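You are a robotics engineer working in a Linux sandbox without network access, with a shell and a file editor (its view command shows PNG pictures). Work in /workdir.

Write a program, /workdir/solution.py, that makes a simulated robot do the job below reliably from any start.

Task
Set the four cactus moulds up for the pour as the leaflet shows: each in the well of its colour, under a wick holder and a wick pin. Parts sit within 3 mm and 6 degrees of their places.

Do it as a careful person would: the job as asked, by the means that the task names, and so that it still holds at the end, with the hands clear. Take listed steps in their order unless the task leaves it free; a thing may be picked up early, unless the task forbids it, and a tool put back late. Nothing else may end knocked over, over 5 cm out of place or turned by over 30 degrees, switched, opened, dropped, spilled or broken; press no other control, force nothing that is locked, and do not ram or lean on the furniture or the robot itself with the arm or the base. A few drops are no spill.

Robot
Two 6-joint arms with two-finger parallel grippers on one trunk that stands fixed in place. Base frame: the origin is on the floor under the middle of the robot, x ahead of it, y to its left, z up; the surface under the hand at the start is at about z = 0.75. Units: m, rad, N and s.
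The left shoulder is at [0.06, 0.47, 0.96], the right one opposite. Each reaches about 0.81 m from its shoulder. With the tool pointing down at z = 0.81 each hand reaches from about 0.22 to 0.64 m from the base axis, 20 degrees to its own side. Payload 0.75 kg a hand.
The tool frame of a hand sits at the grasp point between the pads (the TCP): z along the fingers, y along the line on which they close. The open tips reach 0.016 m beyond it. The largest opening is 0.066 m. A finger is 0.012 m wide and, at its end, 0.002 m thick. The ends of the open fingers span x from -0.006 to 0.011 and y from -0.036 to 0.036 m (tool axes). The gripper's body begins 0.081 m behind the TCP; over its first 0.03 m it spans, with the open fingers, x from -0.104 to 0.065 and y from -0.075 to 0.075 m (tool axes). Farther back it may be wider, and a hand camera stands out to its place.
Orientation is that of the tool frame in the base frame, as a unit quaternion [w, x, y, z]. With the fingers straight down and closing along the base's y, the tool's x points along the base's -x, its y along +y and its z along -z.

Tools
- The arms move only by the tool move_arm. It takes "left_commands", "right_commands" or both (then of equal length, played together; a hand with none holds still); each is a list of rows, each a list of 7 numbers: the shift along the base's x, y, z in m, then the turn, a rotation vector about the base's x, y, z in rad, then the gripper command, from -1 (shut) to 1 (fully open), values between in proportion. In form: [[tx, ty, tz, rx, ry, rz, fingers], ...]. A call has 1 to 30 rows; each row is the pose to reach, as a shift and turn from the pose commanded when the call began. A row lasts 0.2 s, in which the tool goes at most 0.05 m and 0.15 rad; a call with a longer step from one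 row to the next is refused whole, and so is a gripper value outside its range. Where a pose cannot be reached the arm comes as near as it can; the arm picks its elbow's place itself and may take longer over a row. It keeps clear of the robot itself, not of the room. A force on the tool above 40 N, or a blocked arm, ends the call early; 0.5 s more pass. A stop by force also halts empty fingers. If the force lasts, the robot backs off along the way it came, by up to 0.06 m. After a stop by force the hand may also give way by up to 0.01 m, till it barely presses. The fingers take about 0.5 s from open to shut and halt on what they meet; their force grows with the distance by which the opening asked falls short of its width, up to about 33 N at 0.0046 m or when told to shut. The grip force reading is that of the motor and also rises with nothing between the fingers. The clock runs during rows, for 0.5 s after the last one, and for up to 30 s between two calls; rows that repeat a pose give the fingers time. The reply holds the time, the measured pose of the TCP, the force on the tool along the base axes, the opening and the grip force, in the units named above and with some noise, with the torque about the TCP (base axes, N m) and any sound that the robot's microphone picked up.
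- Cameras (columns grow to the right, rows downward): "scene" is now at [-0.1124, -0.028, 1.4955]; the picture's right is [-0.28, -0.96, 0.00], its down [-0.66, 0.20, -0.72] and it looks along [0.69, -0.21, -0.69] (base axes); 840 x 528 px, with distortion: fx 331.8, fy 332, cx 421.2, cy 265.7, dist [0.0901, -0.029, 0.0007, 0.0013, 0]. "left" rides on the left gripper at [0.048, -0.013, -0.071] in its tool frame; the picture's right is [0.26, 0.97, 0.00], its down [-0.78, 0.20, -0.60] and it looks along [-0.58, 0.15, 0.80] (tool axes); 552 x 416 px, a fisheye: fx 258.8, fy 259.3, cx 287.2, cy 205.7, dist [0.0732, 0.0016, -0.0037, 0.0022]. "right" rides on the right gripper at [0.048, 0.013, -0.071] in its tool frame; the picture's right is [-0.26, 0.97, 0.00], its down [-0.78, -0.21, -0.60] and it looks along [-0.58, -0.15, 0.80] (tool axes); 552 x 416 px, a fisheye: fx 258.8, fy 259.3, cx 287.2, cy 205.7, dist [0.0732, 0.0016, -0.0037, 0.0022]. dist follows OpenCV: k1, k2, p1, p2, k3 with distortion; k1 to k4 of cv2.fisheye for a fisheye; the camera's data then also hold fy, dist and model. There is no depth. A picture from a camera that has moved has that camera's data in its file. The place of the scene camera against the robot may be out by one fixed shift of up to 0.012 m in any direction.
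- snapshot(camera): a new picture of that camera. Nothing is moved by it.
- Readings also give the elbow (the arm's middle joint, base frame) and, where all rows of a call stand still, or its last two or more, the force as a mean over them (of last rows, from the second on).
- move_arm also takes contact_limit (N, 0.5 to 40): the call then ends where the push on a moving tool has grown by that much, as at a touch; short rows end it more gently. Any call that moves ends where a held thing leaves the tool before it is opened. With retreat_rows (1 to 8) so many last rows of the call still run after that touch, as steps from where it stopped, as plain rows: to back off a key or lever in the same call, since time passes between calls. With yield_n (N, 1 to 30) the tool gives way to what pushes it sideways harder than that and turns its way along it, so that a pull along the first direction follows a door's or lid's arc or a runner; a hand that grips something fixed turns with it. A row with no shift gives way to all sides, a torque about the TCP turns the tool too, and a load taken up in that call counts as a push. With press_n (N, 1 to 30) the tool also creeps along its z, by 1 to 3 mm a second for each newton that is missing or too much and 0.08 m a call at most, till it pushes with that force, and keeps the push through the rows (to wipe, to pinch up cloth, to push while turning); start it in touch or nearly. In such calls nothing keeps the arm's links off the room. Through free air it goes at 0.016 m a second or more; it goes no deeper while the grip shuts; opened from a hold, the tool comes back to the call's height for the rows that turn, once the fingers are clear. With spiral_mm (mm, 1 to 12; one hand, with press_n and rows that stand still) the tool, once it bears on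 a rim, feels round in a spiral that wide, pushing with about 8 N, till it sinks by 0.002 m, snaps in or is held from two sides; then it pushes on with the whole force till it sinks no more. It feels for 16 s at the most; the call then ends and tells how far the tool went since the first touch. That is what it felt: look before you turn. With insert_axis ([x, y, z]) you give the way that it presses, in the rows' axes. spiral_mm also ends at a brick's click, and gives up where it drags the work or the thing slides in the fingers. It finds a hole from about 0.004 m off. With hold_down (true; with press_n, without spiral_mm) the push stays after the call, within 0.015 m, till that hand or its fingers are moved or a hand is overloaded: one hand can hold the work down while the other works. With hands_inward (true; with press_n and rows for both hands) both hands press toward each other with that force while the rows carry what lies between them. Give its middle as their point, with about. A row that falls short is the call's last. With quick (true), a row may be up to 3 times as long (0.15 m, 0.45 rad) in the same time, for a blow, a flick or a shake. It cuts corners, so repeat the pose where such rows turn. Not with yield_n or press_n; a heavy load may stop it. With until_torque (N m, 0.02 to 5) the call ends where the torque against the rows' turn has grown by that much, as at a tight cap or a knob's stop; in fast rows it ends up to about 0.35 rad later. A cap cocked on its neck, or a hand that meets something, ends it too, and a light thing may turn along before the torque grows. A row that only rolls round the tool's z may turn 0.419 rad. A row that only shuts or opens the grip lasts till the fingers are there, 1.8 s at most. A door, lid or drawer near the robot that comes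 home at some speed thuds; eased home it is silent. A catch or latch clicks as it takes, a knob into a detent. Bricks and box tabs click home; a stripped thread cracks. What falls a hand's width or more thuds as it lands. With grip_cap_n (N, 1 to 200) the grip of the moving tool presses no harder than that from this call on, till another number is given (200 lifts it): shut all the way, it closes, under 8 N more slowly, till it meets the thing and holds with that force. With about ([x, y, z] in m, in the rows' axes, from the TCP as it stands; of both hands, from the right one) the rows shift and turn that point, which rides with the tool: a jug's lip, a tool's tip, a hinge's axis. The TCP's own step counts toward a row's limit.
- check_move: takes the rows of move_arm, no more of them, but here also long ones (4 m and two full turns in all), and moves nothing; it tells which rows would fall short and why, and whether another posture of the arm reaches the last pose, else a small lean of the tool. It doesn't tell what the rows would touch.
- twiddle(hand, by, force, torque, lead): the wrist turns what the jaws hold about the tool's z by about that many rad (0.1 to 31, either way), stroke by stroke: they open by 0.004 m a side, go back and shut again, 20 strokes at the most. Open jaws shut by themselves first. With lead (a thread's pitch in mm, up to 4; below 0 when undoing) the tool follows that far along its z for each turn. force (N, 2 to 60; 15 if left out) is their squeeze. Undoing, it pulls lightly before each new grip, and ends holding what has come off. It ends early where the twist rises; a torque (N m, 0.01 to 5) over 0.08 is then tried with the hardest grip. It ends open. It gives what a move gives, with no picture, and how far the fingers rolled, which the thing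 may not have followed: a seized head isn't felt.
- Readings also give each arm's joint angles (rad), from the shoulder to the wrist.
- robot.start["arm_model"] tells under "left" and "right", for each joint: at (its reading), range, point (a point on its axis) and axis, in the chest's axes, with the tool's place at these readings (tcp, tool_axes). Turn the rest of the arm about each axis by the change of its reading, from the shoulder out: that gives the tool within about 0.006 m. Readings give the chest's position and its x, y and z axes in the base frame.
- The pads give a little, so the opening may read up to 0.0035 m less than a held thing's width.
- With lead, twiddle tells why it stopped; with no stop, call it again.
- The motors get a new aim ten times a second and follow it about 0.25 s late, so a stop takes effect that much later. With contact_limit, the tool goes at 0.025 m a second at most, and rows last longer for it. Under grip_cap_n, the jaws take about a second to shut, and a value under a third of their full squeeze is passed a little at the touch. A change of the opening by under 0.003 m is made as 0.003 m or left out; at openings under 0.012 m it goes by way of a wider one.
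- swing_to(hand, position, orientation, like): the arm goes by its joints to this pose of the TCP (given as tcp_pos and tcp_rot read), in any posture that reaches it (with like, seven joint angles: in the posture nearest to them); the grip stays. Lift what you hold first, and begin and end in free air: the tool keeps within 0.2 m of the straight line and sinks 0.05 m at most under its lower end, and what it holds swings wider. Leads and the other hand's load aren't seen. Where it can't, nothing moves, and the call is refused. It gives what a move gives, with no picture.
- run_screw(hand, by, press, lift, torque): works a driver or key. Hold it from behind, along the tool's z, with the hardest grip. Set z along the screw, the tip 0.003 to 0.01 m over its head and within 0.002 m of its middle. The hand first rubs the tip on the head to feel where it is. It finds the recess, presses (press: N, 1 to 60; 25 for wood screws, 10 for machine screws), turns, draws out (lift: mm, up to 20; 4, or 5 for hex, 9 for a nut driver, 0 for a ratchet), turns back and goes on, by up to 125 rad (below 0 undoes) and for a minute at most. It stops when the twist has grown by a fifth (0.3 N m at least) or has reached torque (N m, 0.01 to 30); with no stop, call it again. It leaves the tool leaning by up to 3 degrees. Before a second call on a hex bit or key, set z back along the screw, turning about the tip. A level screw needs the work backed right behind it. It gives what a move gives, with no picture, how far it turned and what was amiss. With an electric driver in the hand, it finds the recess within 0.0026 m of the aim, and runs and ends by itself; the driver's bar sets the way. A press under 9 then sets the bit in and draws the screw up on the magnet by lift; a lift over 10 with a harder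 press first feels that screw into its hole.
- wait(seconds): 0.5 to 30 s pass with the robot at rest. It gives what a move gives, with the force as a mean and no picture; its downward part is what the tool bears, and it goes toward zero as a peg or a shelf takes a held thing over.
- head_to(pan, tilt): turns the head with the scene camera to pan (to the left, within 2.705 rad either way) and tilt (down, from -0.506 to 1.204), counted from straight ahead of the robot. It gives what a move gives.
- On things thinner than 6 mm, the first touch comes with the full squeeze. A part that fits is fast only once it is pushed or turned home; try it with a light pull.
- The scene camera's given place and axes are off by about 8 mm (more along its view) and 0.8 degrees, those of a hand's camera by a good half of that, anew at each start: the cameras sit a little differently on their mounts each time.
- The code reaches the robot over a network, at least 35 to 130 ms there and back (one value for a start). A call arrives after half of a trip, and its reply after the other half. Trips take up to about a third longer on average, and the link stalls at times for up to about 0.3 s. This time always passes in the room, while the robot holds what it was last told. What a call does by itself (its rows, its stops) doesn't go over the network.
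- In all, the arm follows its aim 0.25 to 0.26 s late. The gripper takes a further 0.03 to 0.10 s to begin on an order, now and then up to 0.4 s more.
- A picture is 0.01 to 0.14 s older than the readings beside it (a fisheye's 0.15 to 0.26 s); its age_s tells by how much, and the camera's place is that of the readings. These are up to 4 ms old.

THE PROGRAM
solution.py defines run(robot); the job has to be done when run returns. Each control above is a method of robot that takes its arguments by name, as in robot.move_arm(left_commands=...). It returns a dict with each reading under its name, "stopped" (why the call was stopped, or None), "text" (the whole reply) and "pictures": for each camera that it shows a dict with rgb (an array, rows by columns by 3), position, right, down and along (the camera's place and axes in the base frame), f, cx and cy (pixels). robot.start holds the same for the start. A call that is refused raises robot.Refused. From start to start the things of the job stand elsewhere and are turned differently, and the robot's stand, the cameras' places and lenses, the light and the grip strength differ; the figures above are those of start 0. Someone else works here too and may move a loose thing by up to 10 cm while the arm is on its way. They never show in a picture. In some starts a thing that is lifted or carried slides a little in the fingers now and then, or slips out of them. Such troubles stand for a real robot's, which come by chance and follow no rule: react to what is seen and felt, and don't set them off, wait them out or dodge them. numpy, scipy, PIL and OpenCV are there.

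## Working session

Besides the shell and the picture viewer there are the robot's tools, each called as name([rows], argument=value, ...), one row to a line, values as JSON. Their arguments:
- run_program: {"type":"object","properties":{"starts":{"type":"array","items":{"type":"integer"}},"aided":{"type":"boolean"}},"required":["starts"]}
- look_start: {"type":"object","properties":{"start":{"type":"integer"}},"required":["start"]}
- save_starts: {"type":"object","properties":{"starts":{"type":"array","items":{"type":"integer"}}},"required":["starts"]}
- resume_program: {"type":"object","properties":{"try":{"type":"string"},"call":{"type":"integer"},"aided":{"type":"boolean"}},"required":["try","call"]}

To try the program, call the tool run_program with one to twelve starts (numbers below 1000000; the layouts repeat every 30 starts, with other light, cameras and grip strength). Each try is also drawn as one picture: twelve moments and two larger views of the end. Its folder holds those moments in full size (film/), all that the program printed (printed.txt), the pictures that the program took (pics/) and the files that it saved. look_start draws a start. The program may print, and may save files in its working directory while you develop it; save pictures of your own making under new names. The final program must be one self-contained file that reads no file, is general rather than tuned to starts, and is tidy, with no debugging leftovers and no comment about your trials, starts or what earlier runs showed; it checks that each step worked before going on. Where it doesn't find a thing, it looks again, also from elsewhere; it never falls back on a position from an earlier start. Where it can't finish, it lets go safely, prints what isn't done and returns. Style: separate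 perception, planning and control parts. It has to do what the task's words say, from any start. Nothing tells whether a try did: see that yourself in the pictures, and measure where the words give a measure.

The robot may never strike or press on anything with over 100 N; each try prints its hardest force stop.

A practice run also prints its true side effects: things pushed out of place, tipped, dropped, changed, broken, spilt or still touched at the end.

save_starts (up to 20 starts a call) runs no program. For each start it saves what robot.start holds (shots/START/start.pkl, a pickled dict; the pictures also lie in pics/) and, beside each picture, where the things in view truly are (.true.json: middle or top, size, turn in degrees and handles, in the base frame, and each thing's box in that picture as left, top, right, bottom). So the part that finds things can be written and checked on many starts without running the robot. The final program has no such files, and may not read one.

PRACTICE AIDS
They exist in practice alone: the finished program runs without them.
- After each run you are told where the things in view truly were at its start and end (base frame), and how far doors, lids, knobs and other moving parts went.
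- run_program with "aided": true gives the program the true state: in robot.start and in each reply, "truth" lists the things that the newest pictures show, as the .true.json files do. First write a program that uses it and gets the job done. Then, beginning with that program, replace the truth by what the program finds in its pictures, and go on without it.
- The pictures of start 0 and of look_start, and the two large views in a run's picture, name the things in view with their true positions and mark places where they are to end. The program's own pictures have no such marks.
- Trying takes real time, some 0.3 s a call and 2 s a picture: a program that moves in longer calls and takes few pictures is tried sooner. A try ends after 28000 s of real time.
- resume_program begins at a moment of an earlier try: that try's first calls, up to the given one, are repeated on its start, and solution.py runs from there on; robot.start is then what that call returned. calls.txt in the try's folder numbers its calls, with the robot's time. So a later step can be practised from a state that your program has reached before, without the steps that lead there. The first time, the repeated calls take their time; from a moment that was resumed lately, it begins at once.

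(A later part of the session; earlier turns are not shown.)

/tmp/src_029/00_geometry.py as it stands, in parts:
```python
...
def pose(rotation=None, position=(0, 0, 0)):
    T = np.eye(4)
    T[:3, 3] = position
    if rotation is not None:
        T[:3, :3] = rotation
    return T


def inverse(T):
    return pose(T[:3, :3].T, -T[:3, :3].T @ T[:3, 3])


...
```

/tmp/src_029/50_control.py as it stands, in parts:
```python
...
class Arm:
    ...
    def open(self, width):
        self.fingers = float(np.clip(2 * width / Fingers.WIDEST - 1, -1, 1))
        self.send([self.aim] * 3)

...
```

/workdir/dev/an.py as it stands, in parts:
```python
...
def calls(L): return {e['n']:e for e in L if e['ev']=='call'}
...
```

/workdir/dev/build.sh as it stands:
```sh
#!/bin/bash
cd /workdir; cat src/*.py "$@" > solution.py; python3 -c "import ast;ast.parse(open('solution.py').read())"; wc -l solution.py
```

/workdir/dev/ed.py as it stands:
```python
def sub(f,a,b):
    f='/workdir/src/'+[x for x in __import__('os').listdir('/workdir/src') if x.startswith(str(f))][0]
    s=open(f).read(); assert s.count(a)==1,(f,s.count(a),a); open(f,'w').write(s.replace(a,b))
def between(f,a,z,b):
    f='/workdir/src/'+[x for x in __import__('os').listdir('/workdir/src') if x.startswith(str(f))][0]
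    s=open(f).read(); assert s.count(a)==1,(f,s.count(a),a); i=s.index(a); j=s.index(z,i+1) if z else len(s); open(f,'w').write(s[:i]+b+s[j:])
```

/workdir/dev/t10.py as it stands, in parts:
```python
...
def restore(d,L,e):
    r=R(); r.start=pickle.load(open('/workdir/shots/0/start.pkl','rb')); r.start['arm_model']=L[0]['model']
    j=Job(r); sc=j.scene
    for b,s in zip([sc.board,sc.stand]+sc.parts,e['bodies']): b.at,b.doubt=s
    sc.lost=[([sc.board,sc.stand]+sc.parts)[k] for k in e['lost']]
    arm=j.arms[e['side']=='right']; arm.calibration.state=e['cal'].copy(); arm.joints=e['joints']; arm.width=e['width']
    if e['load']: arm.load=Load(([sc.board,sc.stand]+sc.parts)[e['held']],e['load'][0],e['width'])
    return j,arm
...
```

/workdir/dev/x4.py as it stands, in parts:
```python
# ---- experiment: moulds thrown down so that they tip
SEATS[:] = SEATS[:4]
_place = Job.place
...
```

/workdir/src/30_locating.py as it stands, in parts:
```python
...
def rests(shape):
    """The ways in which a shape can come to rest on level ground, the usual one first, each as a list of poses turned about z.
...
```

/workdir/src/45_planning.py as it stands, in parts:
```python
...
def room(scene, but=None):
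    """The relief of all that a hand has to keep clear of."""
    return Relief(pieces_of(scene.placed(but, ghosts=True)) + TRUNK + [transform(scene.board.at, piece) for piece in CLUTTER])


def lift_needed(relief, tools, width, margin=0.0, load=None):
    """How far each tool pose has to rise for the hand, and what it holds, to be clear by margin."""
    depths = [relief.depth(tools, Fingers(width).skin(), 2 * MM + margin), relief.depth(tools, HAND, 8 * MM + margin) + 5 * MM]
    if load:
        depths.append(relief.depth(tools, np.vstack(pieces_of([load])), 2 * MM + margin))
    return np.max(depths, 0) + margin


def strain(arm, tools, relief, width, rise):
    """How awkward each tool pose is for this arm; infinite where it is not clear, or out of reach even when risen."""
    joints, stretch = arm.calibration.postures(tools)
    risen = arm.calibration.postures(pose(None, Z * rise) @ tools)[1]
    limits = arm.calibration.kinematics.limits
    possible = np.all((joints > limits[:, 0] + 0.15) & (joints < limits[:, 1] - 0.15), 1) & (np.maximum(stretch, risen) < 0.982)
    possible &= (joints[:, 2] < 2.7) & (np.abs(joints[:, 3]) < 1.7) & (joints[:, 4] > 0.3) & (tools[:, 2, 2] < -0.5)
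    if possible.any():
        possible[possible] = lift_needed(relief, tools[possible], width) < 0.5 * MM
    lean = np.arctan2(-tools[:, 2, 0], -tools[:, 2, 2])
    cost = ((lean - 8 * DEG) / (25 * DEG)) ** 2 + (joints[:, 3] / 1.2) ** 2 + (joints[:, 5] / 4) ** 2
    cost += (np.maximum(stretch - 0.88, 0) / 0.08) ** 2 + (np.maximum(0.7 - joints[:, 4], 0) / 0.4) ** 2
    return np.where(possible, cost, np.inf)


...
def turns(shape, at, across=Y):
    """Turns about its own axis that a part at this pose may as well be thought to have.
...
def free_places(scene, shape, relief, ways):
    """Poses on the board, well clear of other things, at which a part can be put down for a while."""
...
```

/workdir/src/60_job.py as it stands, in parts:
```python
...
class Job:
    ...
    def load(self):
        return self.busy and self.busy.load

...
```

```bash
cd /workdir; export OMP_NUM_THREADS=1; cat > dev/ends.py <<'E'
# true end state of each run, from the last truth of every part
exec(open('/workdir/dev/drops.py').read().split('\nif __name__')[0])
for d in sorted(sum((glob.glob('/workdir/runs/'+a+'*') for a in sys.argv[1:]),[])):
    L=pickle.load(open(d+'/log.pkl','rb')); C=calls(L); last={}
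    for n in sorted(C):
        for t in C[n]['reply'].get('truth',[]):
            if t['name'].endswith(' cactus mould'): last[t['name'].split()[0]]=t['tilt']
    print(d[-8:],last)
E
python3 dev/ends.py 030; for s in 330 331 334 337; do echo "=== $s"; python3 dev/drops.py 030_start$s | grep -v "^[0-9]* #\|hints" | cut -c1-130 | sed -e 's/  */ /g' | tr '\n' ';' | cut -c1-3300; echo; done
```

```text
start330 {'pink': 0, 'blue': 0, 'yellow': 0, 'purple': 0}
start331 {'pink': 0, 'blue': 0, 'yellow': 0, 'purple': 0}
start334 {'pink': 0, 'blue': 0, 'yellow': 0, 'purple': 0}
start337 {'pink': 0, 'blue': 0, 'yellow': 0, 'purple': 0}
=== 330
10 pick Mpu left tilt 0 lean 8;21 place [-108.0 74.4 0.0] tilt 0;30 pick Mpu right tilt 0 lean 7;46 place [0.0 -120.0 8.0] tilt 0;51 MISHAP the right arm stopped: DROP;66 find Mpu [-25.1 -79.2 42.1]t0 z-68 x0 | M[-25.0 -79.0 42.0]t0 y-90;66 pick Mpu right tilt 0 lean 7;78 place [0.0 -120.0 8.0] tilt 0;93 pick Mye left tilt 0 lean 7;107 place [-108.3 73.9 0.2] tilt 0;118 pick Mye right tilt 0 lean 7;134 place [0.0 -40.0 8.0] tilt 0;139 MISHAP the right arm stopped: DROP;152 find Mye [-43.0 3.6 42.4]t0 z-77 x0 | M[-43.0 4.0 42.0]t0 y-90;152 pick Mye right tilt 0 lean 7;163 place [0.0 -40.0 8.0] tilt 0;178 pick Mbl left tilt 0 lean 16;192 place [0.0 40.0 8.0] tilt 0;197 MISHAP the left arm stopped: DROP;215 find Mbl [-55.8 193.1 28.1]t25 z105 x2 | M[-56.0 193.0 27.0]t26 y-91;215 pick Mbl left tilt 26 lean 15;227 place [0.0 40.0 8.0] tilt 0;257 pick Mpi left tilt 0 lean 7;270 place [0.0 120.0 8.0] tilt 0;275 MISHAP the left arm stopped: DROP;292 find Mpi [0.7 199.5 20.4]t0 z-60 x0 | M[1.0 199.0 20.0]t0 y-90;292 pick Mpi left tilt 0 lean 7;303 place [0.0 120.0 8.0] tilt 0;

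=== 331
10 pick Mpu left tilt 0 lean 7;13 MISHAP a part isn't where it was;31 find Mpu - | M[-157.0 231.0 20.0]t0 y-90;43 find Mpu [-156.6 231.5 20.0]t0 z74 x0 ;43 pick Mpu left tilt 0 lean 8;55 place [-107.3 74.1 0.0] tilt 0;64 pick Mpu right tilt 0 lean 7;80 place [0.0 -120.0 8.0] tilt 0;85 MISHAP the right arm stopped: DROP;101 find Mpu [-104.8 6.6 25.4]t89 z-179 x-88 | M[-104.0 5.0 25.0]t90 y-90;105 find Mpu [-104.6 5.4 25.5]t89 z-179 x89 ;105 pick Mpu right tilt 89 lean 29;118 place [-160.1 -21.9 25.4] tilt 90;130 pick Mpu right tilt 90 lean 30;143 place [-159.9 -54.0 25.3] tilt 90;152 pick Mpu right tilt 90 lean 30;165 place [-108.2 -86.0 -0.0] tilt 0;177 pick Mpu right tilt 0 lean 7;191 place [0.0 -120.0 8.0] tilt 0;215 pick Mye left tilt 0 lean 7;232 place [-108.2 74.0 0.1] tilt 0;243 pick Mye right tilt 0 lean 7;259 place [0.0 -40.0 8.0] tilt 0;264 MISHAP the right arm stopped: DROP;277 find Mye [-27.1 -9.4 42.1]t0 z-22 x-1 | M[-27.0 -9.0 42.0]t0 y-91;277 pick Mye right tilt 0 lean 7;291 place [0.0 -40.0 8.0] tilt 0;312 pick Mbl left tilt 0 lean 7;326 place [-108.1 105.9 0.2] tilt 0;335 pick Mbl right tilt 0 lean 15;350 place [0.0 40.0 8.0] tilt 0;355 MISHAP the right arm stopped: DROP;371 find Mbl [-100.4 85.9 25.7]t89 z179 x-89 | M[-100.0 86.0 25.0]t90 y-91;371 pick Mbl right tilt 90 lean 45;383 place [0.0 40.0 8.0] tilt 0;416 pick Mpi left tilt 0 lean 15;430 place [0.0 120.0 8.0] tilt 0;435 MISHAP the left arm stopped: DROP;451 find Mpi [-1.3 203.1 19.8]t0 z12 x-1 | M[-1.0 203.0 20.0]t0 y-92;451 pick Mpi left tilt 0 lean 16;462 place [0.0 120.0 8.0] tilt 0;

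=== 334
11 pick Mpu right tilt 0 lean 15;26 place [0.0 -120.0 8.0] tilt 0;31 MISHAP the right arm stopped: DROP;44 find Mpu [-1.2 -39.7 34.6]t84 z177 x36 | M[0.0 -40.0 34.0]t93 y-92;44 pick Mpu right tilt 84 lean 24;58 place [-118.4 -39.6 25.3] tilt 90;70 pick Mpu right tilt 89 lean 7;83 place [-140.1 -9.3 25.2] tilt 90;92 pick Mpu right tilt 88 lean 58;98 MISHAP a part isn't where it was;112 find Mpu [-140.9 9.9 25.3]t90 z-90 x0 | M[-141.0 10.0 25.0]t90 y-179;118 find Mpu [-141.0 10.0 25.4]t90 z-89 x0 ;118 pick Mpu right tilt 90 lean 30;131 place [-160.5 -21.9 24.1] tilt 90;142 pick Mpu right tilt 89 lean 29;158 place [-160.0 -22.1 24.0] tilt 90;167 pick Mpu right tilt 89 lean 29;180 place [-140.0 -21.9 -0.1] tilt 0;192 pick Mpu right tilt 0 lean 8;197 MISHAP a part isn't where it was;210 find Mpu [-138.4 -18.3 20.1]t0 z-42 x3 | M[-139.0 -18.0 20.0]t0 y-154;210 pick Mpu right tilt 0 lean 7;224 place [0.0 -120.0 8.0] tilt 0;249 pick Mye right tilt 0 lean 21;262 place [0.0 -40.0 8.0] tilt 0;267 MISHAP the right arm stopped: DROP;283 find Mye [0.9 62.5 42.3]t0 z-37 x1 | M[1.0 62.0 42.0]t0 y-89;283 pick Mye right tilt 0 lean 7;297 place [0.0 -40.0 8.0] tilt 0;312 pick Mbl right tilt 0 lean 26;325 place [0.0 40.0 8.0] tilt 0;330 MISHAP the right arm stopped: DROP;346 find Mbl [-58.4 205.3 25.6]t89 z107 x17 | M[-58.0 204.0 25.0]t90 y-161;354 find Mbl [-57.9 205.2 25.6]t89 z108 x18 ;354 pick Mbl left tilt 90 lean 30;370 place [-141.0 169.8 0.3] tilt 0;383 pick Mbl right tilt 0 lean 7;399 place [0.0 40.0 8.0] tilt 0;415 pick Mpi left tilt 0 lean 15;429 place [-108.5 233.9 0.3] tilt 0;438 pick Mpi right tilt 0 lean 15;457 place [0.0 120.0 8.0] tilt 0;462 MISHAP the right arm stopped: DROP;478 find Mpi [-70.2 195.8 20.3]t0 z-30 x0 | M[-70.0 196.0 20.0]t0 y-89;478 pick Mpi right tilt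 0 lean 15;490 place [0.0 120.0 8.0] tilt 0;

=== 337
10 pick Mpu left tilt 0 lean 7;21 place [-107.5 73.8 0.0] tilt 0;30 pick Mpu right tilt 0 lean 7;46 place [0.0 -120.0 8.0] tilt 0;51 MISHAP the right arm stopped: DROP;67 find Mpu [-101.6 15.6 24.4]t90 z177 x107 | M[-102.0 16.0 25.0]t90 y-92;72 find Mpu [-101.7 15.8 25.4]t89 z177 x-63 ;72 pick Mpu right tilt 89 lean 7;88 place [-139.5 -106.4 25.2] tilt 90;97 pick Mpu right tilt 89 lean 52;111 place [0.0 -120.0 8.0] tilt 0;128 pick Mye left tilt 0 lean 7;143 place [-108.1 73.9 0.2] tilt 0;154 pick Mye right tilt 0 lean 7;170 place [0.0 -40.0 8.0] tilt 0;175 MISHAP the right arm stopped: DROP;194 find Mye [-104.5 18.9 24.6]t91 z-164 x-77 | M[-104.0 19.0 25.0]t90 y-74;199 find Mye [-104.6 18.9 25.6]t89 z-163 x-73 ;199 pick Mye right tilt 89 lean 7;212 place [-139.6 -74.2 25.4] tilt 90;222 pick Mye right tilt 88 lean 36;229 MISHAP a part isn't where it was;245 find Mye [-138.2 -54.3 25.5]t89 z91 x1 | M[-138.0 -54.0 25.0]t90 y-178;245 pick Mye right tilt 89 lean 37;258 place [0.0 -40.0 8.0] tilt 0;286 pick Mbl left tilt 0 lean 16;300 place [0.0 40.0 8.0] tilt 0;305 MISHAP the left arm stopped: DROP;322 find Mbl [-47.7 204.2 25.9]t89 z92 x2 | M[-47.0 204.0 25.0]t90 y-178;328 find Mbl [-47.3 205.2 25.7]t89 z92 x2 ;328 pick Mbl left tilt 90 lean 37;341 place [0.0 40.0 8.0] tilt 0;357 pick Mpi left tilt 0 lean 7;370 place [0.0 120.0 8.0] tilt 0;375 MISHAP the left arm stopped: DROP;391 find Mpi [8.8 219.4 25.6]t89 z82 x-7 | M[9.0 219.0 25.0]t90 y-9;397 find Mpi [9.0 221.1 25.5]t89 z81 x-8 ;397 pick Mpi left tilt 90 lean 7;411 place [-140.9 254.0 25.7] tilt 90;422 pick Mpi left tilt 88 lean 51;436 place [0.0 120.0 8.0] tilt 0;438 MISHAP the left arm stopped: stopped in row 7 (left hand): the held thing left the tool; the commanded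 pose is now the measure;456 find Mpi [-140.3 230.9 25.8]t90 z-86 x3 | M[-140.0 231.0 25.0]t90 y-176;456 pick Mpi left tilt 89 lean 52;468 place [0.0 120.0 8.0] tilt 0;
```

```bash
cd /workdir; export OMP_NUM_THREADS=1; python3 dev/an.py show 030_start337 409 440 | cut -c1-190; python3 - <<'E'
exec(open('/workdir/dev/t10.py').read().split('\nif __name__')[0])
d,L=load('030_start337');C=calls(L)
for n in range(415,440):
    for t in C[n]['reply'].get('truth',[]):
        if t['name']=='pink cactus mould' and C[n]['name']=='snapshot': print(n,'%.1f'%C[n]['reply']['t'],t['centre'],t['tilt'],t['yaw'])
for run,ns in (('030_start331',(118,143)),('030_start334',(131,158))):
  d,L=load(run)
  for n in ns:
    e=[x for x in L if x['ev']=='look' and x['n']<=n and x.get('load')][-1]; j,arm=restore(d,L,e); sc=j.scene
    at=arm.load.at; print(run,n,'load',at[:3,3]*1e3,'axis in tool',at[:3,2])
    free=free_places(sc,arm.load.shape,room(sc),rests(arm.load.shape)[:1]); T=np.array([a@o for a in free for o in turns(arm.load.shape,a)])@inverse(at)
    T=pose(None,Z*.0012)@T; print('zz',T[0,2,2],'lift',lift_needed(room(sc),T,.058).min())
E
```

```text
410  mv l g   [0.0 0.0 26.4] err [-0.1 0.1 0.2] 0.1° w 46.2 F [1.5 -0.7 -2.0]
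411 look [-0.0 0.1 0.0] 0.0° board:100 load:62 dload [-0.3 0.1 0.1 0.0 -0.1 -0.0] togoal [5.2 81.0 44.0] tilt 89.9 E[-0.7 1.8 1.1] t90
411 # set_down 
--- place [-140.9 254.0 25.7]
413  mv l   F [-150.3 -7.7 1.4] err [0.3 0.8 0.1] 0.3° w 46.2 F [2.3 -2.1 -0.9]
414  mv l   F [-0.3 -0.8 -6.1] err [0.0 -0.3 -0.1] 0.2° w 46.2 F [0.8 -0.2 1.1]
415 look [-0.4 -0.1 0.1] 0.2° board:80 stand:94 P3:40 load:62 dload [-0.2 0.0 0.1 0.0 -0.1 -0.1] togoal [-0.2 -0.2 22.0] tilt 89.9 E[-0.7 -0.2 0.7] t90
416  mv l g F [0.4 0.5 -12.3] err [-0.1 -0.1 -0.0] 0.3° w 46.2 F [-0.6 -1.0 0.1]
417 look [-0.2 -0.1 0.0] 0.0° board:85 stand:89 P2:41 P3:27 load:62 dload [-0.2 0.0 0.0 0.0 -0.0 -0.0] togoal [0.2 0.0 9.8] tilt 90.2 E[-0.5 0.0 0.4] t91
418  mv l g   [0.2 0.2 -9.0] err [-0.1 -0.4 -0.1] 0.3° w 46.2 F [0.2 0.2 0.8]
419 look [0.0 -0.2 0.1] 0.1° board:81 stand:91 Mye:57 P2:52 P3:31 load:61 dload [-0.1 0.1 0.0 0.0 -0.0 -0.0] togoal [0.5 -0.5 0.9] tilt 90.2 E[-0.2 -0.5 0.5] t91
421  mv l g F [0.0 0.0 30.0] err [-0.4 0.1 -0.6] 0.3° w 58.1 F [-0.3 -0.5 -3.1]
422 look [0.1 -0.1 -0.3] 0.2° board:85 stand:94 P3:40 
===== ('Mould', 'pink')
--- pick Mpi left [296.8 180.6 783.4] lean 51
423  mv l   F [0.0 0.0 35.0] err [0.2 -0.8 0.8] 0.2° w 58.1 F [0.6 -1.2 -2.1]
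425  mv l   F [-0.1 -0.3 -0.8] err [-1.1 -0.2 0.7] 0.5° w 58.1 F [-1.0 3.5 0.1]
426  mv l   F [1.1 0.2 -20.7] err [0.2 -0.9 0.4] 0.1° w 58.1 F [-0.5 0.4 0.5]
428 look [-0.3 -0.0 0.5] 0.4° board:100 
429  mv l   F [0.0 1.2 -27.8] err [0.3 0.6 0.0] 0.1° w 66.0 F [-0.3 1.8 0.8]
430 look [-0.1 0.0 0.3] 0.1° board:87 
431  mv l g F [-0.2 -0.7 -17.3] err [0.3 -0.3 0.1] 0.2° w 66.0 F [-1.7 2.5 2.1]
432 look [0.0 0.1 -0.0] 0.1° board:83 
433 shut w 46.2 f 10.1
434 look [0.1 0.0 -0.0] 0.0° board:70 load:71 dload [-0.4 -0.4 0.1 0.3 0.3 -0.3] E[0.1 1.3 0.5] t90
435  mv l g   [0.0 0.0 26.4] err [-0.6 -0.3 0.5] 0.2° w 46.2 F [1.2 -2.3 -3.5]
436 look [-0.1 -0.1 0.0] 0.0° board:91 load:76 dload [-0.0 -0.1 -0.0 -0.0 -0.0 0.0] E[0.4 0.4 0.4] t90
--- place [0.0 120.0 8.0]
436 follow Mishap('the left arm stopped: stopped in row 7 (left hand): the held thing left the tool; the commanded pose is now the measured one')
437 move_arm stopped in row 7 (left hand): the held thing left the tool; the commanded pose is now the measured one
438 wait None
438 MISHAP the left arm stopped: stopped in row 7 (left hand): the held thing left the tool; the commanded pose is now the measured one
438 # recover 
439  mv l g   [0.0 0.0 30.0] err [1.0 -1.8 7.8] 0.9° w 0.0 F [0.9 -0.6 -1.8]
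440 swing_to NoneTraceback (most recent call last):
  File "<stdin>", line 5, in <module>
KeyError: 't'
```

```bash
cd /workdir; export OMP_NUM_THREADS=1; python3 - <<'E'
exec(open('/workdir/dev/t10.py').read().split('\nif __name__')[0])
d,L=load('030_start337');C=calls(L)
for n in range(205,246):
    for t in C[n]['reply'].get('truth',[]):
        if t['name']=='yellow cactus mould' and C[n]['name']=='snapshot': print(n,t['centre'],t['tilt'],t['yaw'],end=' | ')
print()
for run,ns in (('030_start331',(118,143)),('030_start334',(131,158))):
  d,L=load(run)
  for n in ns:
    e=[x for x in L if x['ev']=='look' and x['n']<=n and x.get('load')][-1]; j,arm=restore(d,L,e); sc=j.scene
    at=arm.load.at; print(run,n,'load',at[:3,3]*1e3,'axis in tool',at[:3,2])
    free=free_places(sc,arm.load.shape,room(sc),rests(arm.load.shape)[:1]); T=np.array([a@o for a in free for o in turns(arm.load.shape,a)])@inverse(at)
    T=pose(None,Z*.0012)@T; print('zz',T[0,2,2],'lift',lift_needed(room(sc),T,.058).min())
E
python3 dev/an.py show 030_start337 218 230 | cut -c1-150
```

```text
206 [0.311, -0.051, 0.784] 90 -74.0 | 208 [0.311, -0.051, 0.784] 90 -74.0 | 210 [0.311, -0.052, 0.784] 90 -73.0 | 212 [0.313, -0.05, 0.813] 90 -73.0 | 215 [0.274, -0.125, 0.805] 90 -178.0 | 217 [0.275, -0.126, 0.791] 91 -179.0 | 219 [0.276, -0.124, 0.786] 90 -178.0 | 222 [0.277, -0.124, 0.784] 90 -178.0 | 227 [0.277, -0.124, 0.784] 90 -178.0 | 229 [0.277, -0.124, 0.784] 90 -178.0 | 233 [0.277, -0.124, 0.784] 90 -178.0 | 236 [0.277, -0.124, 0.784] 90 -178.0 | 240 [0.277, -0.124, 0.784] 90 -178.0 | 245 [0.277, -0.124, 0.784] 90 -178.0 | 
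030_start331 118 load [30.04 -0.37 21.13] axis in tool [-0.87 -0.   -0.5 ]
zz -0.4971547839692343 lift -0.014417584
030_start331 143 load [29.76  0.19 21.  ] axis in tool [-0.87  0.   -0.5 ]
zz -0.4986492320866948 lift -0.014369543
030_start334 131 load [26.62 -0.51 22.09] axis in tool [-0.87 -0.   -0.5 ]
zz -0.49925576492720203 lift -0.012379999
030_start334 158 load [28.53  0.24 22.46] axis in tool [-0.87  0.   -0.5 ]
zz -0.4980135190809842 lift -0.01397198
219 look [-0.1 -0.1 -0.1] 0.1° board:100 stand:87 load:69 dload [0.1 -0.0 -0.0 0.0 0.0 -0.0] togoal [0.7 1.1 2.1] tilt 90.0 E[-0.2 0.9 0.5] t90
221  mv r g F [0.0 0.0 30.0] err [0.4 0.8 0.2] 0.2° w 58.1 F [-0.5 0.3 -2.0]
222 look [-0.1 0.0 0.2] 0.1° board:100 stand:85 
===== ('Mould', 'yellow')
--- pick Mye right [294.0 -147.5 783.9] lean 36
223  mv r   F [0.0 0.0 20.0] err [-0.3 0.6 -0.4] 0.3° w 58.1 F [0.4 -0.8 -2.1]
224  mv r   F [0.2 1.9 0.4] err [0.9 -0.3 1.5] 0.4° w 58.1 F [-1.6 -3.7 0.0]
225  mv r   F [-0.9 0.3 -10.1] err [1.5 1.0 1.4] 0.6° w 58.1 F [-0.1 0.6 1.2]
227 look [-0.1 0.1 0.2] 0.3° board:98 stand:90 
228  mv r   F [-1.2 -0.4 -30.1] err [-0.2 -0.3 -0.2] 0.1° w 66.0 F [-2.2 -4.2 0.4]
229 look [0.1 -0.0 0.3] 0.1° board:100 stand:94 Mye:45 
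229 MISHAP a part isn't where it was
229 # recover 
230  mv r g   [0.0 0.0 78.8] err [-0.2 -0.1 0.3] 0.5° w 66.0 F [0.7 -0.6 -1.7]
```

```bash
cd /workdir; export OMP_NUM_THREADS=1; python3 - <<'E'
exec(open('dev/ed.py').read())
sub('45','(tools[:, 2, 2] < -0.5)','(tools[:, 2, 2] < -0.45)')
E
cat dev/x4.py; sed -i 's/^SEATS\[:\] = SEATS\[:4\]$/SEATS[:] = SEATS[:4]\nJob.LEGS_PER_SEAT, Job.SEARCHES, Job.INSPECTIONS = 10, 1, 1/' dev/x4.py;  dev/build.sh dev/x4.py dev/hook.py
```

```text
# ---- experiment: moulds thrown down so that they tip
SEATS[:] = SEATS[:4]
_place = Job.place


def _throwing(self, arm, where, entry):
    if not hasattr(self, "rng"):
        self.rng, self.thrown = np.random.default_rng(int(abs(self.robot.start["right_tcp_pos"][0]) * 1e4)), []
    rng, part = self.rng, arm.load.part
    if entry and part not in self.thrown and len(self.thrown) < 3 and rng.random() < 0.8:
        for _ in range(300):
            side = np.sign(arm.kinematics.shoulder[1])
            spot = transform(self.scene.stand.at, [rng.uniform(-0.12, 0.0), rng.uniform(-0.14, 0.2), rng.uniform(0.125, 0.15)])
            now = np.arctan2(-arm.tool[2, 0], -arm.tool[2, 2])
            R = turn(Z * (-side * rng.uniform(20, 60) * DEG)) @ turn(-Y * min(now + rng.uniform(55, 75) * DEG, 85 * DEG)) @ DOWN
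            tool = pose(R, spot)
            q, stretch = arm.calibration.postures(tool[None])
            if stretch[0] < 0.95 and abs(q[0, 3]) < 3 and q[0, 2] < 2.6 and lift_needed(room(self.scene), tool[None], 0.066, 10 * MM, arm.load)[0] < 0:
                self.thrown.append(part)
                upright_tool = pose(arm.tool[:3, :3], spot)
                self.travel(arm, upright_tool)
                x, y, z, w = Rotation.from_matrix(R).as_quat()
                back = arm.aim
                self.robot.swing_to(hand=arm.side, position=spot.tolist(), orientation=[w, x, y, z])
                key = arm.side + "_commands"
                self.robot.move_arm(**{key: [[0, 0, 0, 0, 0, 0, 1]] * 4})
                self.robot.move_arm(**{key: [[0, 0, 0.02, 0, 0, 0, -1]] * 5})
                arm.swing(back)
                raise Mishap("THROWN")
    return _place(self, arm, where, entry)


Job.place = _throwing
2365 solution.py
```

run_program(starts=[301,304,310,312], aided=true)

```text
start 301: the program ran to its end; ended at 881 s after 476 calls; force stops 0; side effects: none; picture: runs/031_start301/film.png
truly, at the start (base frame, m): pink cactus mould middle [0.465, 0.235, 0.779], turned -90.0 degrees; three-hole wick holder middle [0.465, -0.28, 0.773], turned -90.0 degrees; wick pin middle [0.335, -0.24, 0.792], turned -90.0 degrees; blue cactus mould middle [0.365, 0.235, 0.779], turned -90.0 degrees; three-hole wick holder middle [0.465, -0.32, 0.773], turned -90.0 degrees; wick pin middle [0.335, -0.29, 0.792], turned -90.0 degrees; yellow cactus mould middle [0.465, 0.147, 0.779], turned -90.0 degrees; three-hole wick holder middle [0.465, -0.36, 0.773], turned -90.0 degrees; wick pin middle [0.335, -0.34, 0.792], turned -90.0 degrees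; purple cactus mould middle [0.365, 0.147, 0.779], turned -90.0 degrees; three-hole wick holder middle [0.465, -0.4, 0.773], turned -90.0 degrees; wick pin middle [0.335, -0.39, 0.792], turned -90.0 degrees; mould stand middle [0.465, -0.07, 0.789], turned -90.0 degrees; cactus mould board middle [0.405, -0.07, 0.778], turned -90.0 degrees; kitchen scale tare button middle [0.589, 0.02, 0.769], slid to -0.0 (shut 0.0, open 0.002); seven-cup succulent mould middle [0.611, -0.113, 0.836], turned -80.0 degrees
truly, at the end (base frame, m): pink cactus mould middle [0.465, 0.049, 0.787], turned 67.0 degrees; three-hole wick holder middle [0.465, -0.28, 0.773], turned -90.0 degrees; wick pin middle [0.335, -0.24, 0.792], turned -90.0 degrees; blue cactus mould middle [0.465, -0.03, 0.787], turned -135.0 degrees; three-hole wick holder middle [0.465, -0.32, 0.773], turned -90.0 degrees; wick pin middle [0.335, -0.29, 0.792], turned -90.0 degrees; yellow cactus mould middle [0.465, -0.11, 0.787], turned -90.0 degrees; three-hole wick holder middle [0.465, -0.36, 0.773], turned -90.0 degrees; wick pin middle [0.335, -0.34, 0.792], turned -90.0 degrees; purple cactus mould middle [0.464, -0.19, 0.787], turned 112.0 degrees; three-hole wick holder middle [0.465, -0.4, 0.773], turned -90.0 degrees; wick pin middle [0.335, -0.39, 0.792], turned -90.0 degrees; small flower mould middle [0.585, -0.583, 0.756], turned -65.0 degrees; cactus mould middle [0.588, -0.638, 0.769], turned -90.0 degrees; flat daisy mould middle [0.623, -0.511, 0.755], turned -77.0 degrees; ink pad middle [0.65, 0.495, 0.758], turned -90.0 degrees
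truly, parts that move: kitchen scale tare button slides from 0 (shut) to 2 (open) mm: -0 at the start, -0 to -0 on the way, -0 at the end; tool case lid turns from 0 (shut) to 100 (open) degrees: -0 at the start, -0 to -0 on the way, -0 at the end
52 advance: THROWN
251 advance: THROWN
345 advance: THROWN
calls 476 cpu 66 mishaps 3

start 304: the program ran to its end; ended at 842 s after 454 calls; force stops 0; side effects: none; picture: runs/031_start304/film.png
truly, at the start (base frame, m): pink cactus mould middle [0.515, 0.085, 0.779], turned -90.0 degrees; three-hole wick holder middle [0.515, -0.43, 0.773], turned -90.0 degrees; wick pin middle [0.385, -0.39, 0.792], turned -90.0 degrees; blue cactus mould middle [0.415, 0.085, 0.779], turned -90.0 degrees; three-hole wick holder middle [0.515, -0.47, 0.773], turned -90.0 degrees; wick pin middle [0.385, -0.44, 0.792], turned -90.0 degrees; yellow cactus mould middle [0.515, -0.003, 0.779], turned -90.0 degrees; three-hole wick holder middle [0.515, -0.51, 0.773], turned -90.0 degrees; wick pin middle [0.385, -0.49, 0.792], turned -90.0 degrees; purple cactus mould middle [0.415, -0.003, 0.779], turned -90.0 degrees; three-hole wick holder middle [0.515, -0.55, 0.773], turned -90.0 degrees; wick pin middle [0.385, -0.54, 0.792], turned -90.0 degrees; cactus mould board middle [0.455, -0.22, 0.778], turned -90.0 degrees; mould stand middle [0.515, -0.22, 0.789], turned -90.0 degrees; brown mailer box middle [0.652, 0.2, 0.763], turned -88.0 degrees; seven-cup succulent mould middle [0.661, -0.263, 0.836], turned -80.0 degrees
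truly, at the end (base frame, m): pink cactus mould middle [0.503, -0.297, 0.819], turned -85.0 degrees; three-hole wick holder middle [0.515, -0.43, 0.773], turned -90.0 degrees; wick pin middle [0.385, -0.39, 0.792], turned -90.0 degrees; blue cactus mould middle [0.515, -0.18, 0.787], turned -90.0 degrees; three-hole wick holder middle [0.515, -0.47, 0.773], turned -90.0 degrees; wick pin middle [0.385, -0.44, 0.792], turned -90.0 degrees; yellow cactus mould middle [0.516, -0.261, 0.787], turned -136.0 degrees; three-hole wick holder middle [0.515, -0.51, 0.773], turned -90.0 degrees; wick pin middle [0.385, -0.49, 0.792], turned -90.0 degrees; purple cactus mould middle [0.514, -0.34, 0.787], turned -23.0 degrees; three-hole wick holder middle [0.515, -0.55, 0.773], turned -90.0 degrees; wick pin middle [0.385, -0.54, 0.792], turned -90.0 degrees; cactus mould board middle [0.455, -0.22, 0.778], turned -90.0 degrees; mould stand middle [0.515, -0.22, 0.789], turned -90.0 degrees
truly, parts that move: kitchen scale tare button slides from 0 (shut) to 2 (open) mm: -0 at the start, -0 to -0 on the way, -0 at the end; tool case lid turns from 0 (shut) to 100 (open) degrees: -0 at the start, -0 to -0 on the way, -0 at the end
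31 advance: THROWN
117 advance: a part isn't where it was
147 advance: hand doesn't come to part
168 advance: THROWN
281 advance: THROWN
408 advance: no part for it can be found and grasped
412 advance: no part for it can be found and grasped
416 advance: no part for it can be found and grasped
420 advance: no part for it can be found and grasped
424 advance: no part for it can be found and grasped
428 advance: no part for it can be found and grasped
432 advance: no part for it can be found and grasped
436 advance: no part for it can be found and grasped
454 not done: mould at pink well
calls 454 cpu 66 mishaps 13

start 310: the program ran to its end; ended at 1127 s after 598 calls; force stops 0; side effects: none; picture: runs/031_start310/film.png
truly, at the start (base frame, m): pink cactus mould middle [0.465, 0.185, 0.779], turned -90.0 degrees; three-hole wick holder middle [0.465, -0.33, 0.773], turned -90.0 degrees; wick pin middle [0.335, -0.29, 0.792], turned -90.0 degrees; blue cactus mould middle [0.365, 0.185, 0.779], turned -90.0 degrees; three-hole wick holder middle [0.465, -0.37, 0.773], turned -90.0 degrees; wick pin middle [0.335, -0.34, 0.792], turned -90.0 degrees; yellow cactus mould middle [0.465, 0.097, 0.779], turned -90.0 degrees; three-hole wick holder middle [0.465, -0.41, 0.773], turned -90.0 degrees; wick pin middle [0.335, -0.39, 0.792], turned -90.0 degrees; purple cactus mould middle [0.365, 0.097, 0.779], turned -90.0 degrees; three-hole wick holder middle [0.465, -0.45, 0.773], turned -90.0 degrees; wick pin middle [0.335, -0.44, 0.792], turned -90.0 degrees; cactus mould board middle [0.405, -0.12, 0.778], turned -90.0 degrees; mould stand middle [0.465, -0.12, 0.789], turned -90.0 degrees; brown mailer box middle [0.602, 0.3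, 0.763], turned -88.0 degrees; seven-cup succulent mould middle [0.611, -0.163, 0.836], turned -80.0 degrees
truly, at the end (base frame, m): pink cactus mould middle [0.465, 0.185, 0.779], turned -90.0 degrees; three-hole wick holder middle [0.465, -0.33, 0.773], turned -90.0 degrees; wick pin middle [0.335, -0.29, 0.792], turned -90.0 degrees; blue cactus mould middle [0.467, -0.079, 0.787], turned 18.0 degrees; three-hole wick holder middle [0.465, -0.37, 0.773], turned -90.0 degrees; wick pin middle [0.335, -0.34, 0.792], turned -90.0 degrees; yellow cactus mould middle [0.465, -0.004, 0.797], turned -69.0 degrees; three-hole wick holder middle [0.465, -0.41, 0.773], turned -90.0 degrees; wick pin middle [0.335, -0.39, 0.792], turned -90.0 degrees; purple cactus mould middle [0.465, -0.241, 0.787], turned -113.0 degrees; three-hole wick holder middle [0.465, -0.45, 0.773], turned -90.0 degrees; wick pin middle [0.335, -0.44, 0.792], turned -90.0 degrees; small flower mould middle [0.585, -0.633, 0.756], turned -65.0 degrees; cactus mould middle [0.588, -0.688, 0.769], turned -90.0 degrees; flat daisy mould middle [0.623, -0.561, 0.755], turned -77.0 degrees; ink pad middle [0.65, 0.445, 0.758], turned -90.0 degrees
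truly, parts that move: kitchen scale tare button slides from 0 (shut) to 2 (open) mm: -0 at the start, -0 to -0 on the way, -0 at the end; tool case lid turns from 0 (shut) to 100 (open) degrees: -0 at the start, -0 to -0 on the way, -0 at the end
34 advance: THROWN
130 advance: THROWN
147 advance: no part for it can be found and grasped
166 advance: no part for it can be found and grasped
179 advance: no part for it can be found and grasped
192 advance: no part for it can be found and grasped
205 advance: no part for it can be found and grasped
219 advance: no part for it can be found and grasped
232 advance: no part for it can be found and grasped
245 advance: no part for it can be found and grasped
299 advance: THROWN
346 advance: a part isn't where it was
423 advance: no part for it can be found and grasped
441 advance: no part for it can be found and grasped
598 not done: mould at yellow well
598 not done: mould at pink well
calls 598 cpu 101 mishaps 22

start 312: the program ran to its end; ended at 1178 s after 684 calls; force stops 0; side effects: none; picture: runs/031_start312/film.png
truly, at the start (base frame, m): pink cactus mould middle [0.415, 0.185, 0.779], turned -90.0 degrees; three-hole wick holder middle [0.415, -0.33, 0.773], turned -90.0 degrees; wick pin middle [0.285, -0.29, 0.792], turned -90.0 degrees; blue cactus mould middle [0.315, 0.185, 0.779], turned -90.0 degrees; three-hole wick holder middle [0.415, -0.37, 0.773], turned -90.0 degrees; wick pin middle [0.285, -0.34, 0.792], turned -90.0 degrees; yellow cactus mould middle [0.415, 0.097, 0.779], turned -90.0 degrees; three-hole wick holder middle [0.415, -0.41, 0.773], turned -90.0 degrees; wick pin middle [0.285, -0.39, 0.792], turned -90.0 degrees; purple cactus mould middle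 [0.315, 0.097, 0.779], turned -90.0 degrees; three-hole wick holder middle [0.415, -0.45, 0.773], turned -90.0 degrees; wick pin middle [0.285, -0.44, 0.792], turned -90.0 degrees; mould stand middle [0.415, -0.12, 0.789], turned -90.0 degrees; cactus mould board middle [0.355, -0.12, 0.778], turned -90.0 degrees; seven-cup succulent mould middle [0.561, -0.163, 0.836], turned -80.0 degrees; brown mailer box middle [0.552, 0.3, 0.763], turned -88.0 degrees
truly, at the end (base frame, m): pink cactus mould middle [0.415, -0.001, 0.787], turned -90.0 degrees; three-hole wick holder middle [0.415, -0.33, 0.773], turned -90.0 degrees; wick pin middle [0.285, -0.29, 0.792], turned -90.0 degrees; blue cactus mould middle [0.415, -0.08, 0.787], turned -112.0 degrees; three-hole wick holder middle [0.415, -0.37, 0.773], turned -90.0 degrees; wick pin middle [0.285, -0.34, 0.792], turned -90.0 degrees; yellow cactus mould middle [0.415, -0.161, 0.787], turned 0.0 degrees; three-hole wick holder middle [0.415, -0.41, 0.773], turned -90.0 degrees; wick pin middle [0.285, -0.39, 0.792], turned -90.0 degrees; purple cactus mould middle [0.416, -0.241, 0.787], turned -113.0 degrees; three-hole wick holder middle [0.415, -0.45, 0.773], turned -90.0 degrees; wick pin middle [0.285, -0.44, 0.792], turned -90.0 degrees; small flower mould middle [0.534, -0.633, 0.756], turned -65.0 degrees; flat daisy mould middle [0.573, -0.561, 0.755], turned -77.0 degrees; cactus mould middle [0.537, -0.688, 0.769], turned -90.0 degrees; ink pad middle [0.6, 0.445, 0.758], turned -90.0 degrees
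truly, parts that move: kitchen scale tare button slides from 0 (shut) to 2 (open) mm: -0 at the start, -0 to -0 on the way, -0 at the end; tool case lid turns from 0 (shut) to 100 (open) degrees: -0 at the start, -0 to -0 on the way, -0 at the end
32 advance: THROWN
317 advance: THROWN
388 advance: held part doesn't show where it should
398 advance: held part doesn't show where it should
409 advance: held part doesn't show where it should
418 advance: right camera doesn't show kit where it should be
432 advance: held part doesn't show where it should
535 advance: THROWN
calls 684 cpu 96 mishaps 8
```

```bash
cd /workdir; ls; ls src dev runs | head -120; cat dev/build.sh; wc -l src/*
```

```text
dev
pics
runs
shots
solution.py
src
start0
v
dev:
an.py
base.py
bl.py
build.sh
cal0.py
cal1.pkl
cal1.py
cal2.pkl
cal2.py
ctl_an.py
ctl_an2.py
drops.py
ed.py
edges.py
ends.py
err1.py
err2.py
exp_ctl.py
exp_sk.py
exp_sk2.py
exp_st.py
fing.pkl
fing0.py
fing1.pkl
fing1.py
fr1.py
fr2.py
fr3.py
fr4.py
hold2.py
hold3.py
hook.py
hz.py
joint.py
kin.py
lib.py
mb1.py
mk_set.py
mont.py
mp0.py
mp1.py
mp2.py
multi.py
p1.py
pc.py
pin1.py
pin2.py
pin3.py
plate.py
plot.py
rawp.py
rect0.py
reload.py
sk_an.py
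sk_an2.py
src_old
st_an.py
st_an2.py
t0.py
t1.py
t10.py
t11.py
t12.py
t13.py
t14.py
t15.py
t16.py
t17.py
t18.py
t19.py
t2.py
t3.py
t4.py
t5.py
t6.py
t7.py
t8.py
t9.py
vis.py
x1.py
x2.py
x3.py
x4.py
x5.py
yaw.py
zoom.py

runs:
003_start26
004_start0
005_start0
006_start0
006_start1
006_start3
007_start0
007_start3
008_start0
009_start0
010_start0
011_start3
012_start17
012_start3
013_start17
014_start17
014_start27
015_start28
016_start27
016_start28
017_start0
017_start1
017_start10
017_start3
017_start4
017_start6
018_start35
018_start36
018_start37
018_start47
019_start101
#!/bin/bash
cd /workdir; cat src/*.py "$@" > solution.py; python3 -c "import ast;ast.parse(open('solution.py').read())"; wc -l solution.py
   105 src/00_geometry.py
   321 src/10_shapes.py
   327 src/20_fitting.py
   459 src/30_locating.py
   169 src/35_eyes.py
    66 src/40_kinematics.py
   223 src/45_planning.py
   154 src/50_control.py
   378 src/60_job.py
  2202 total
```

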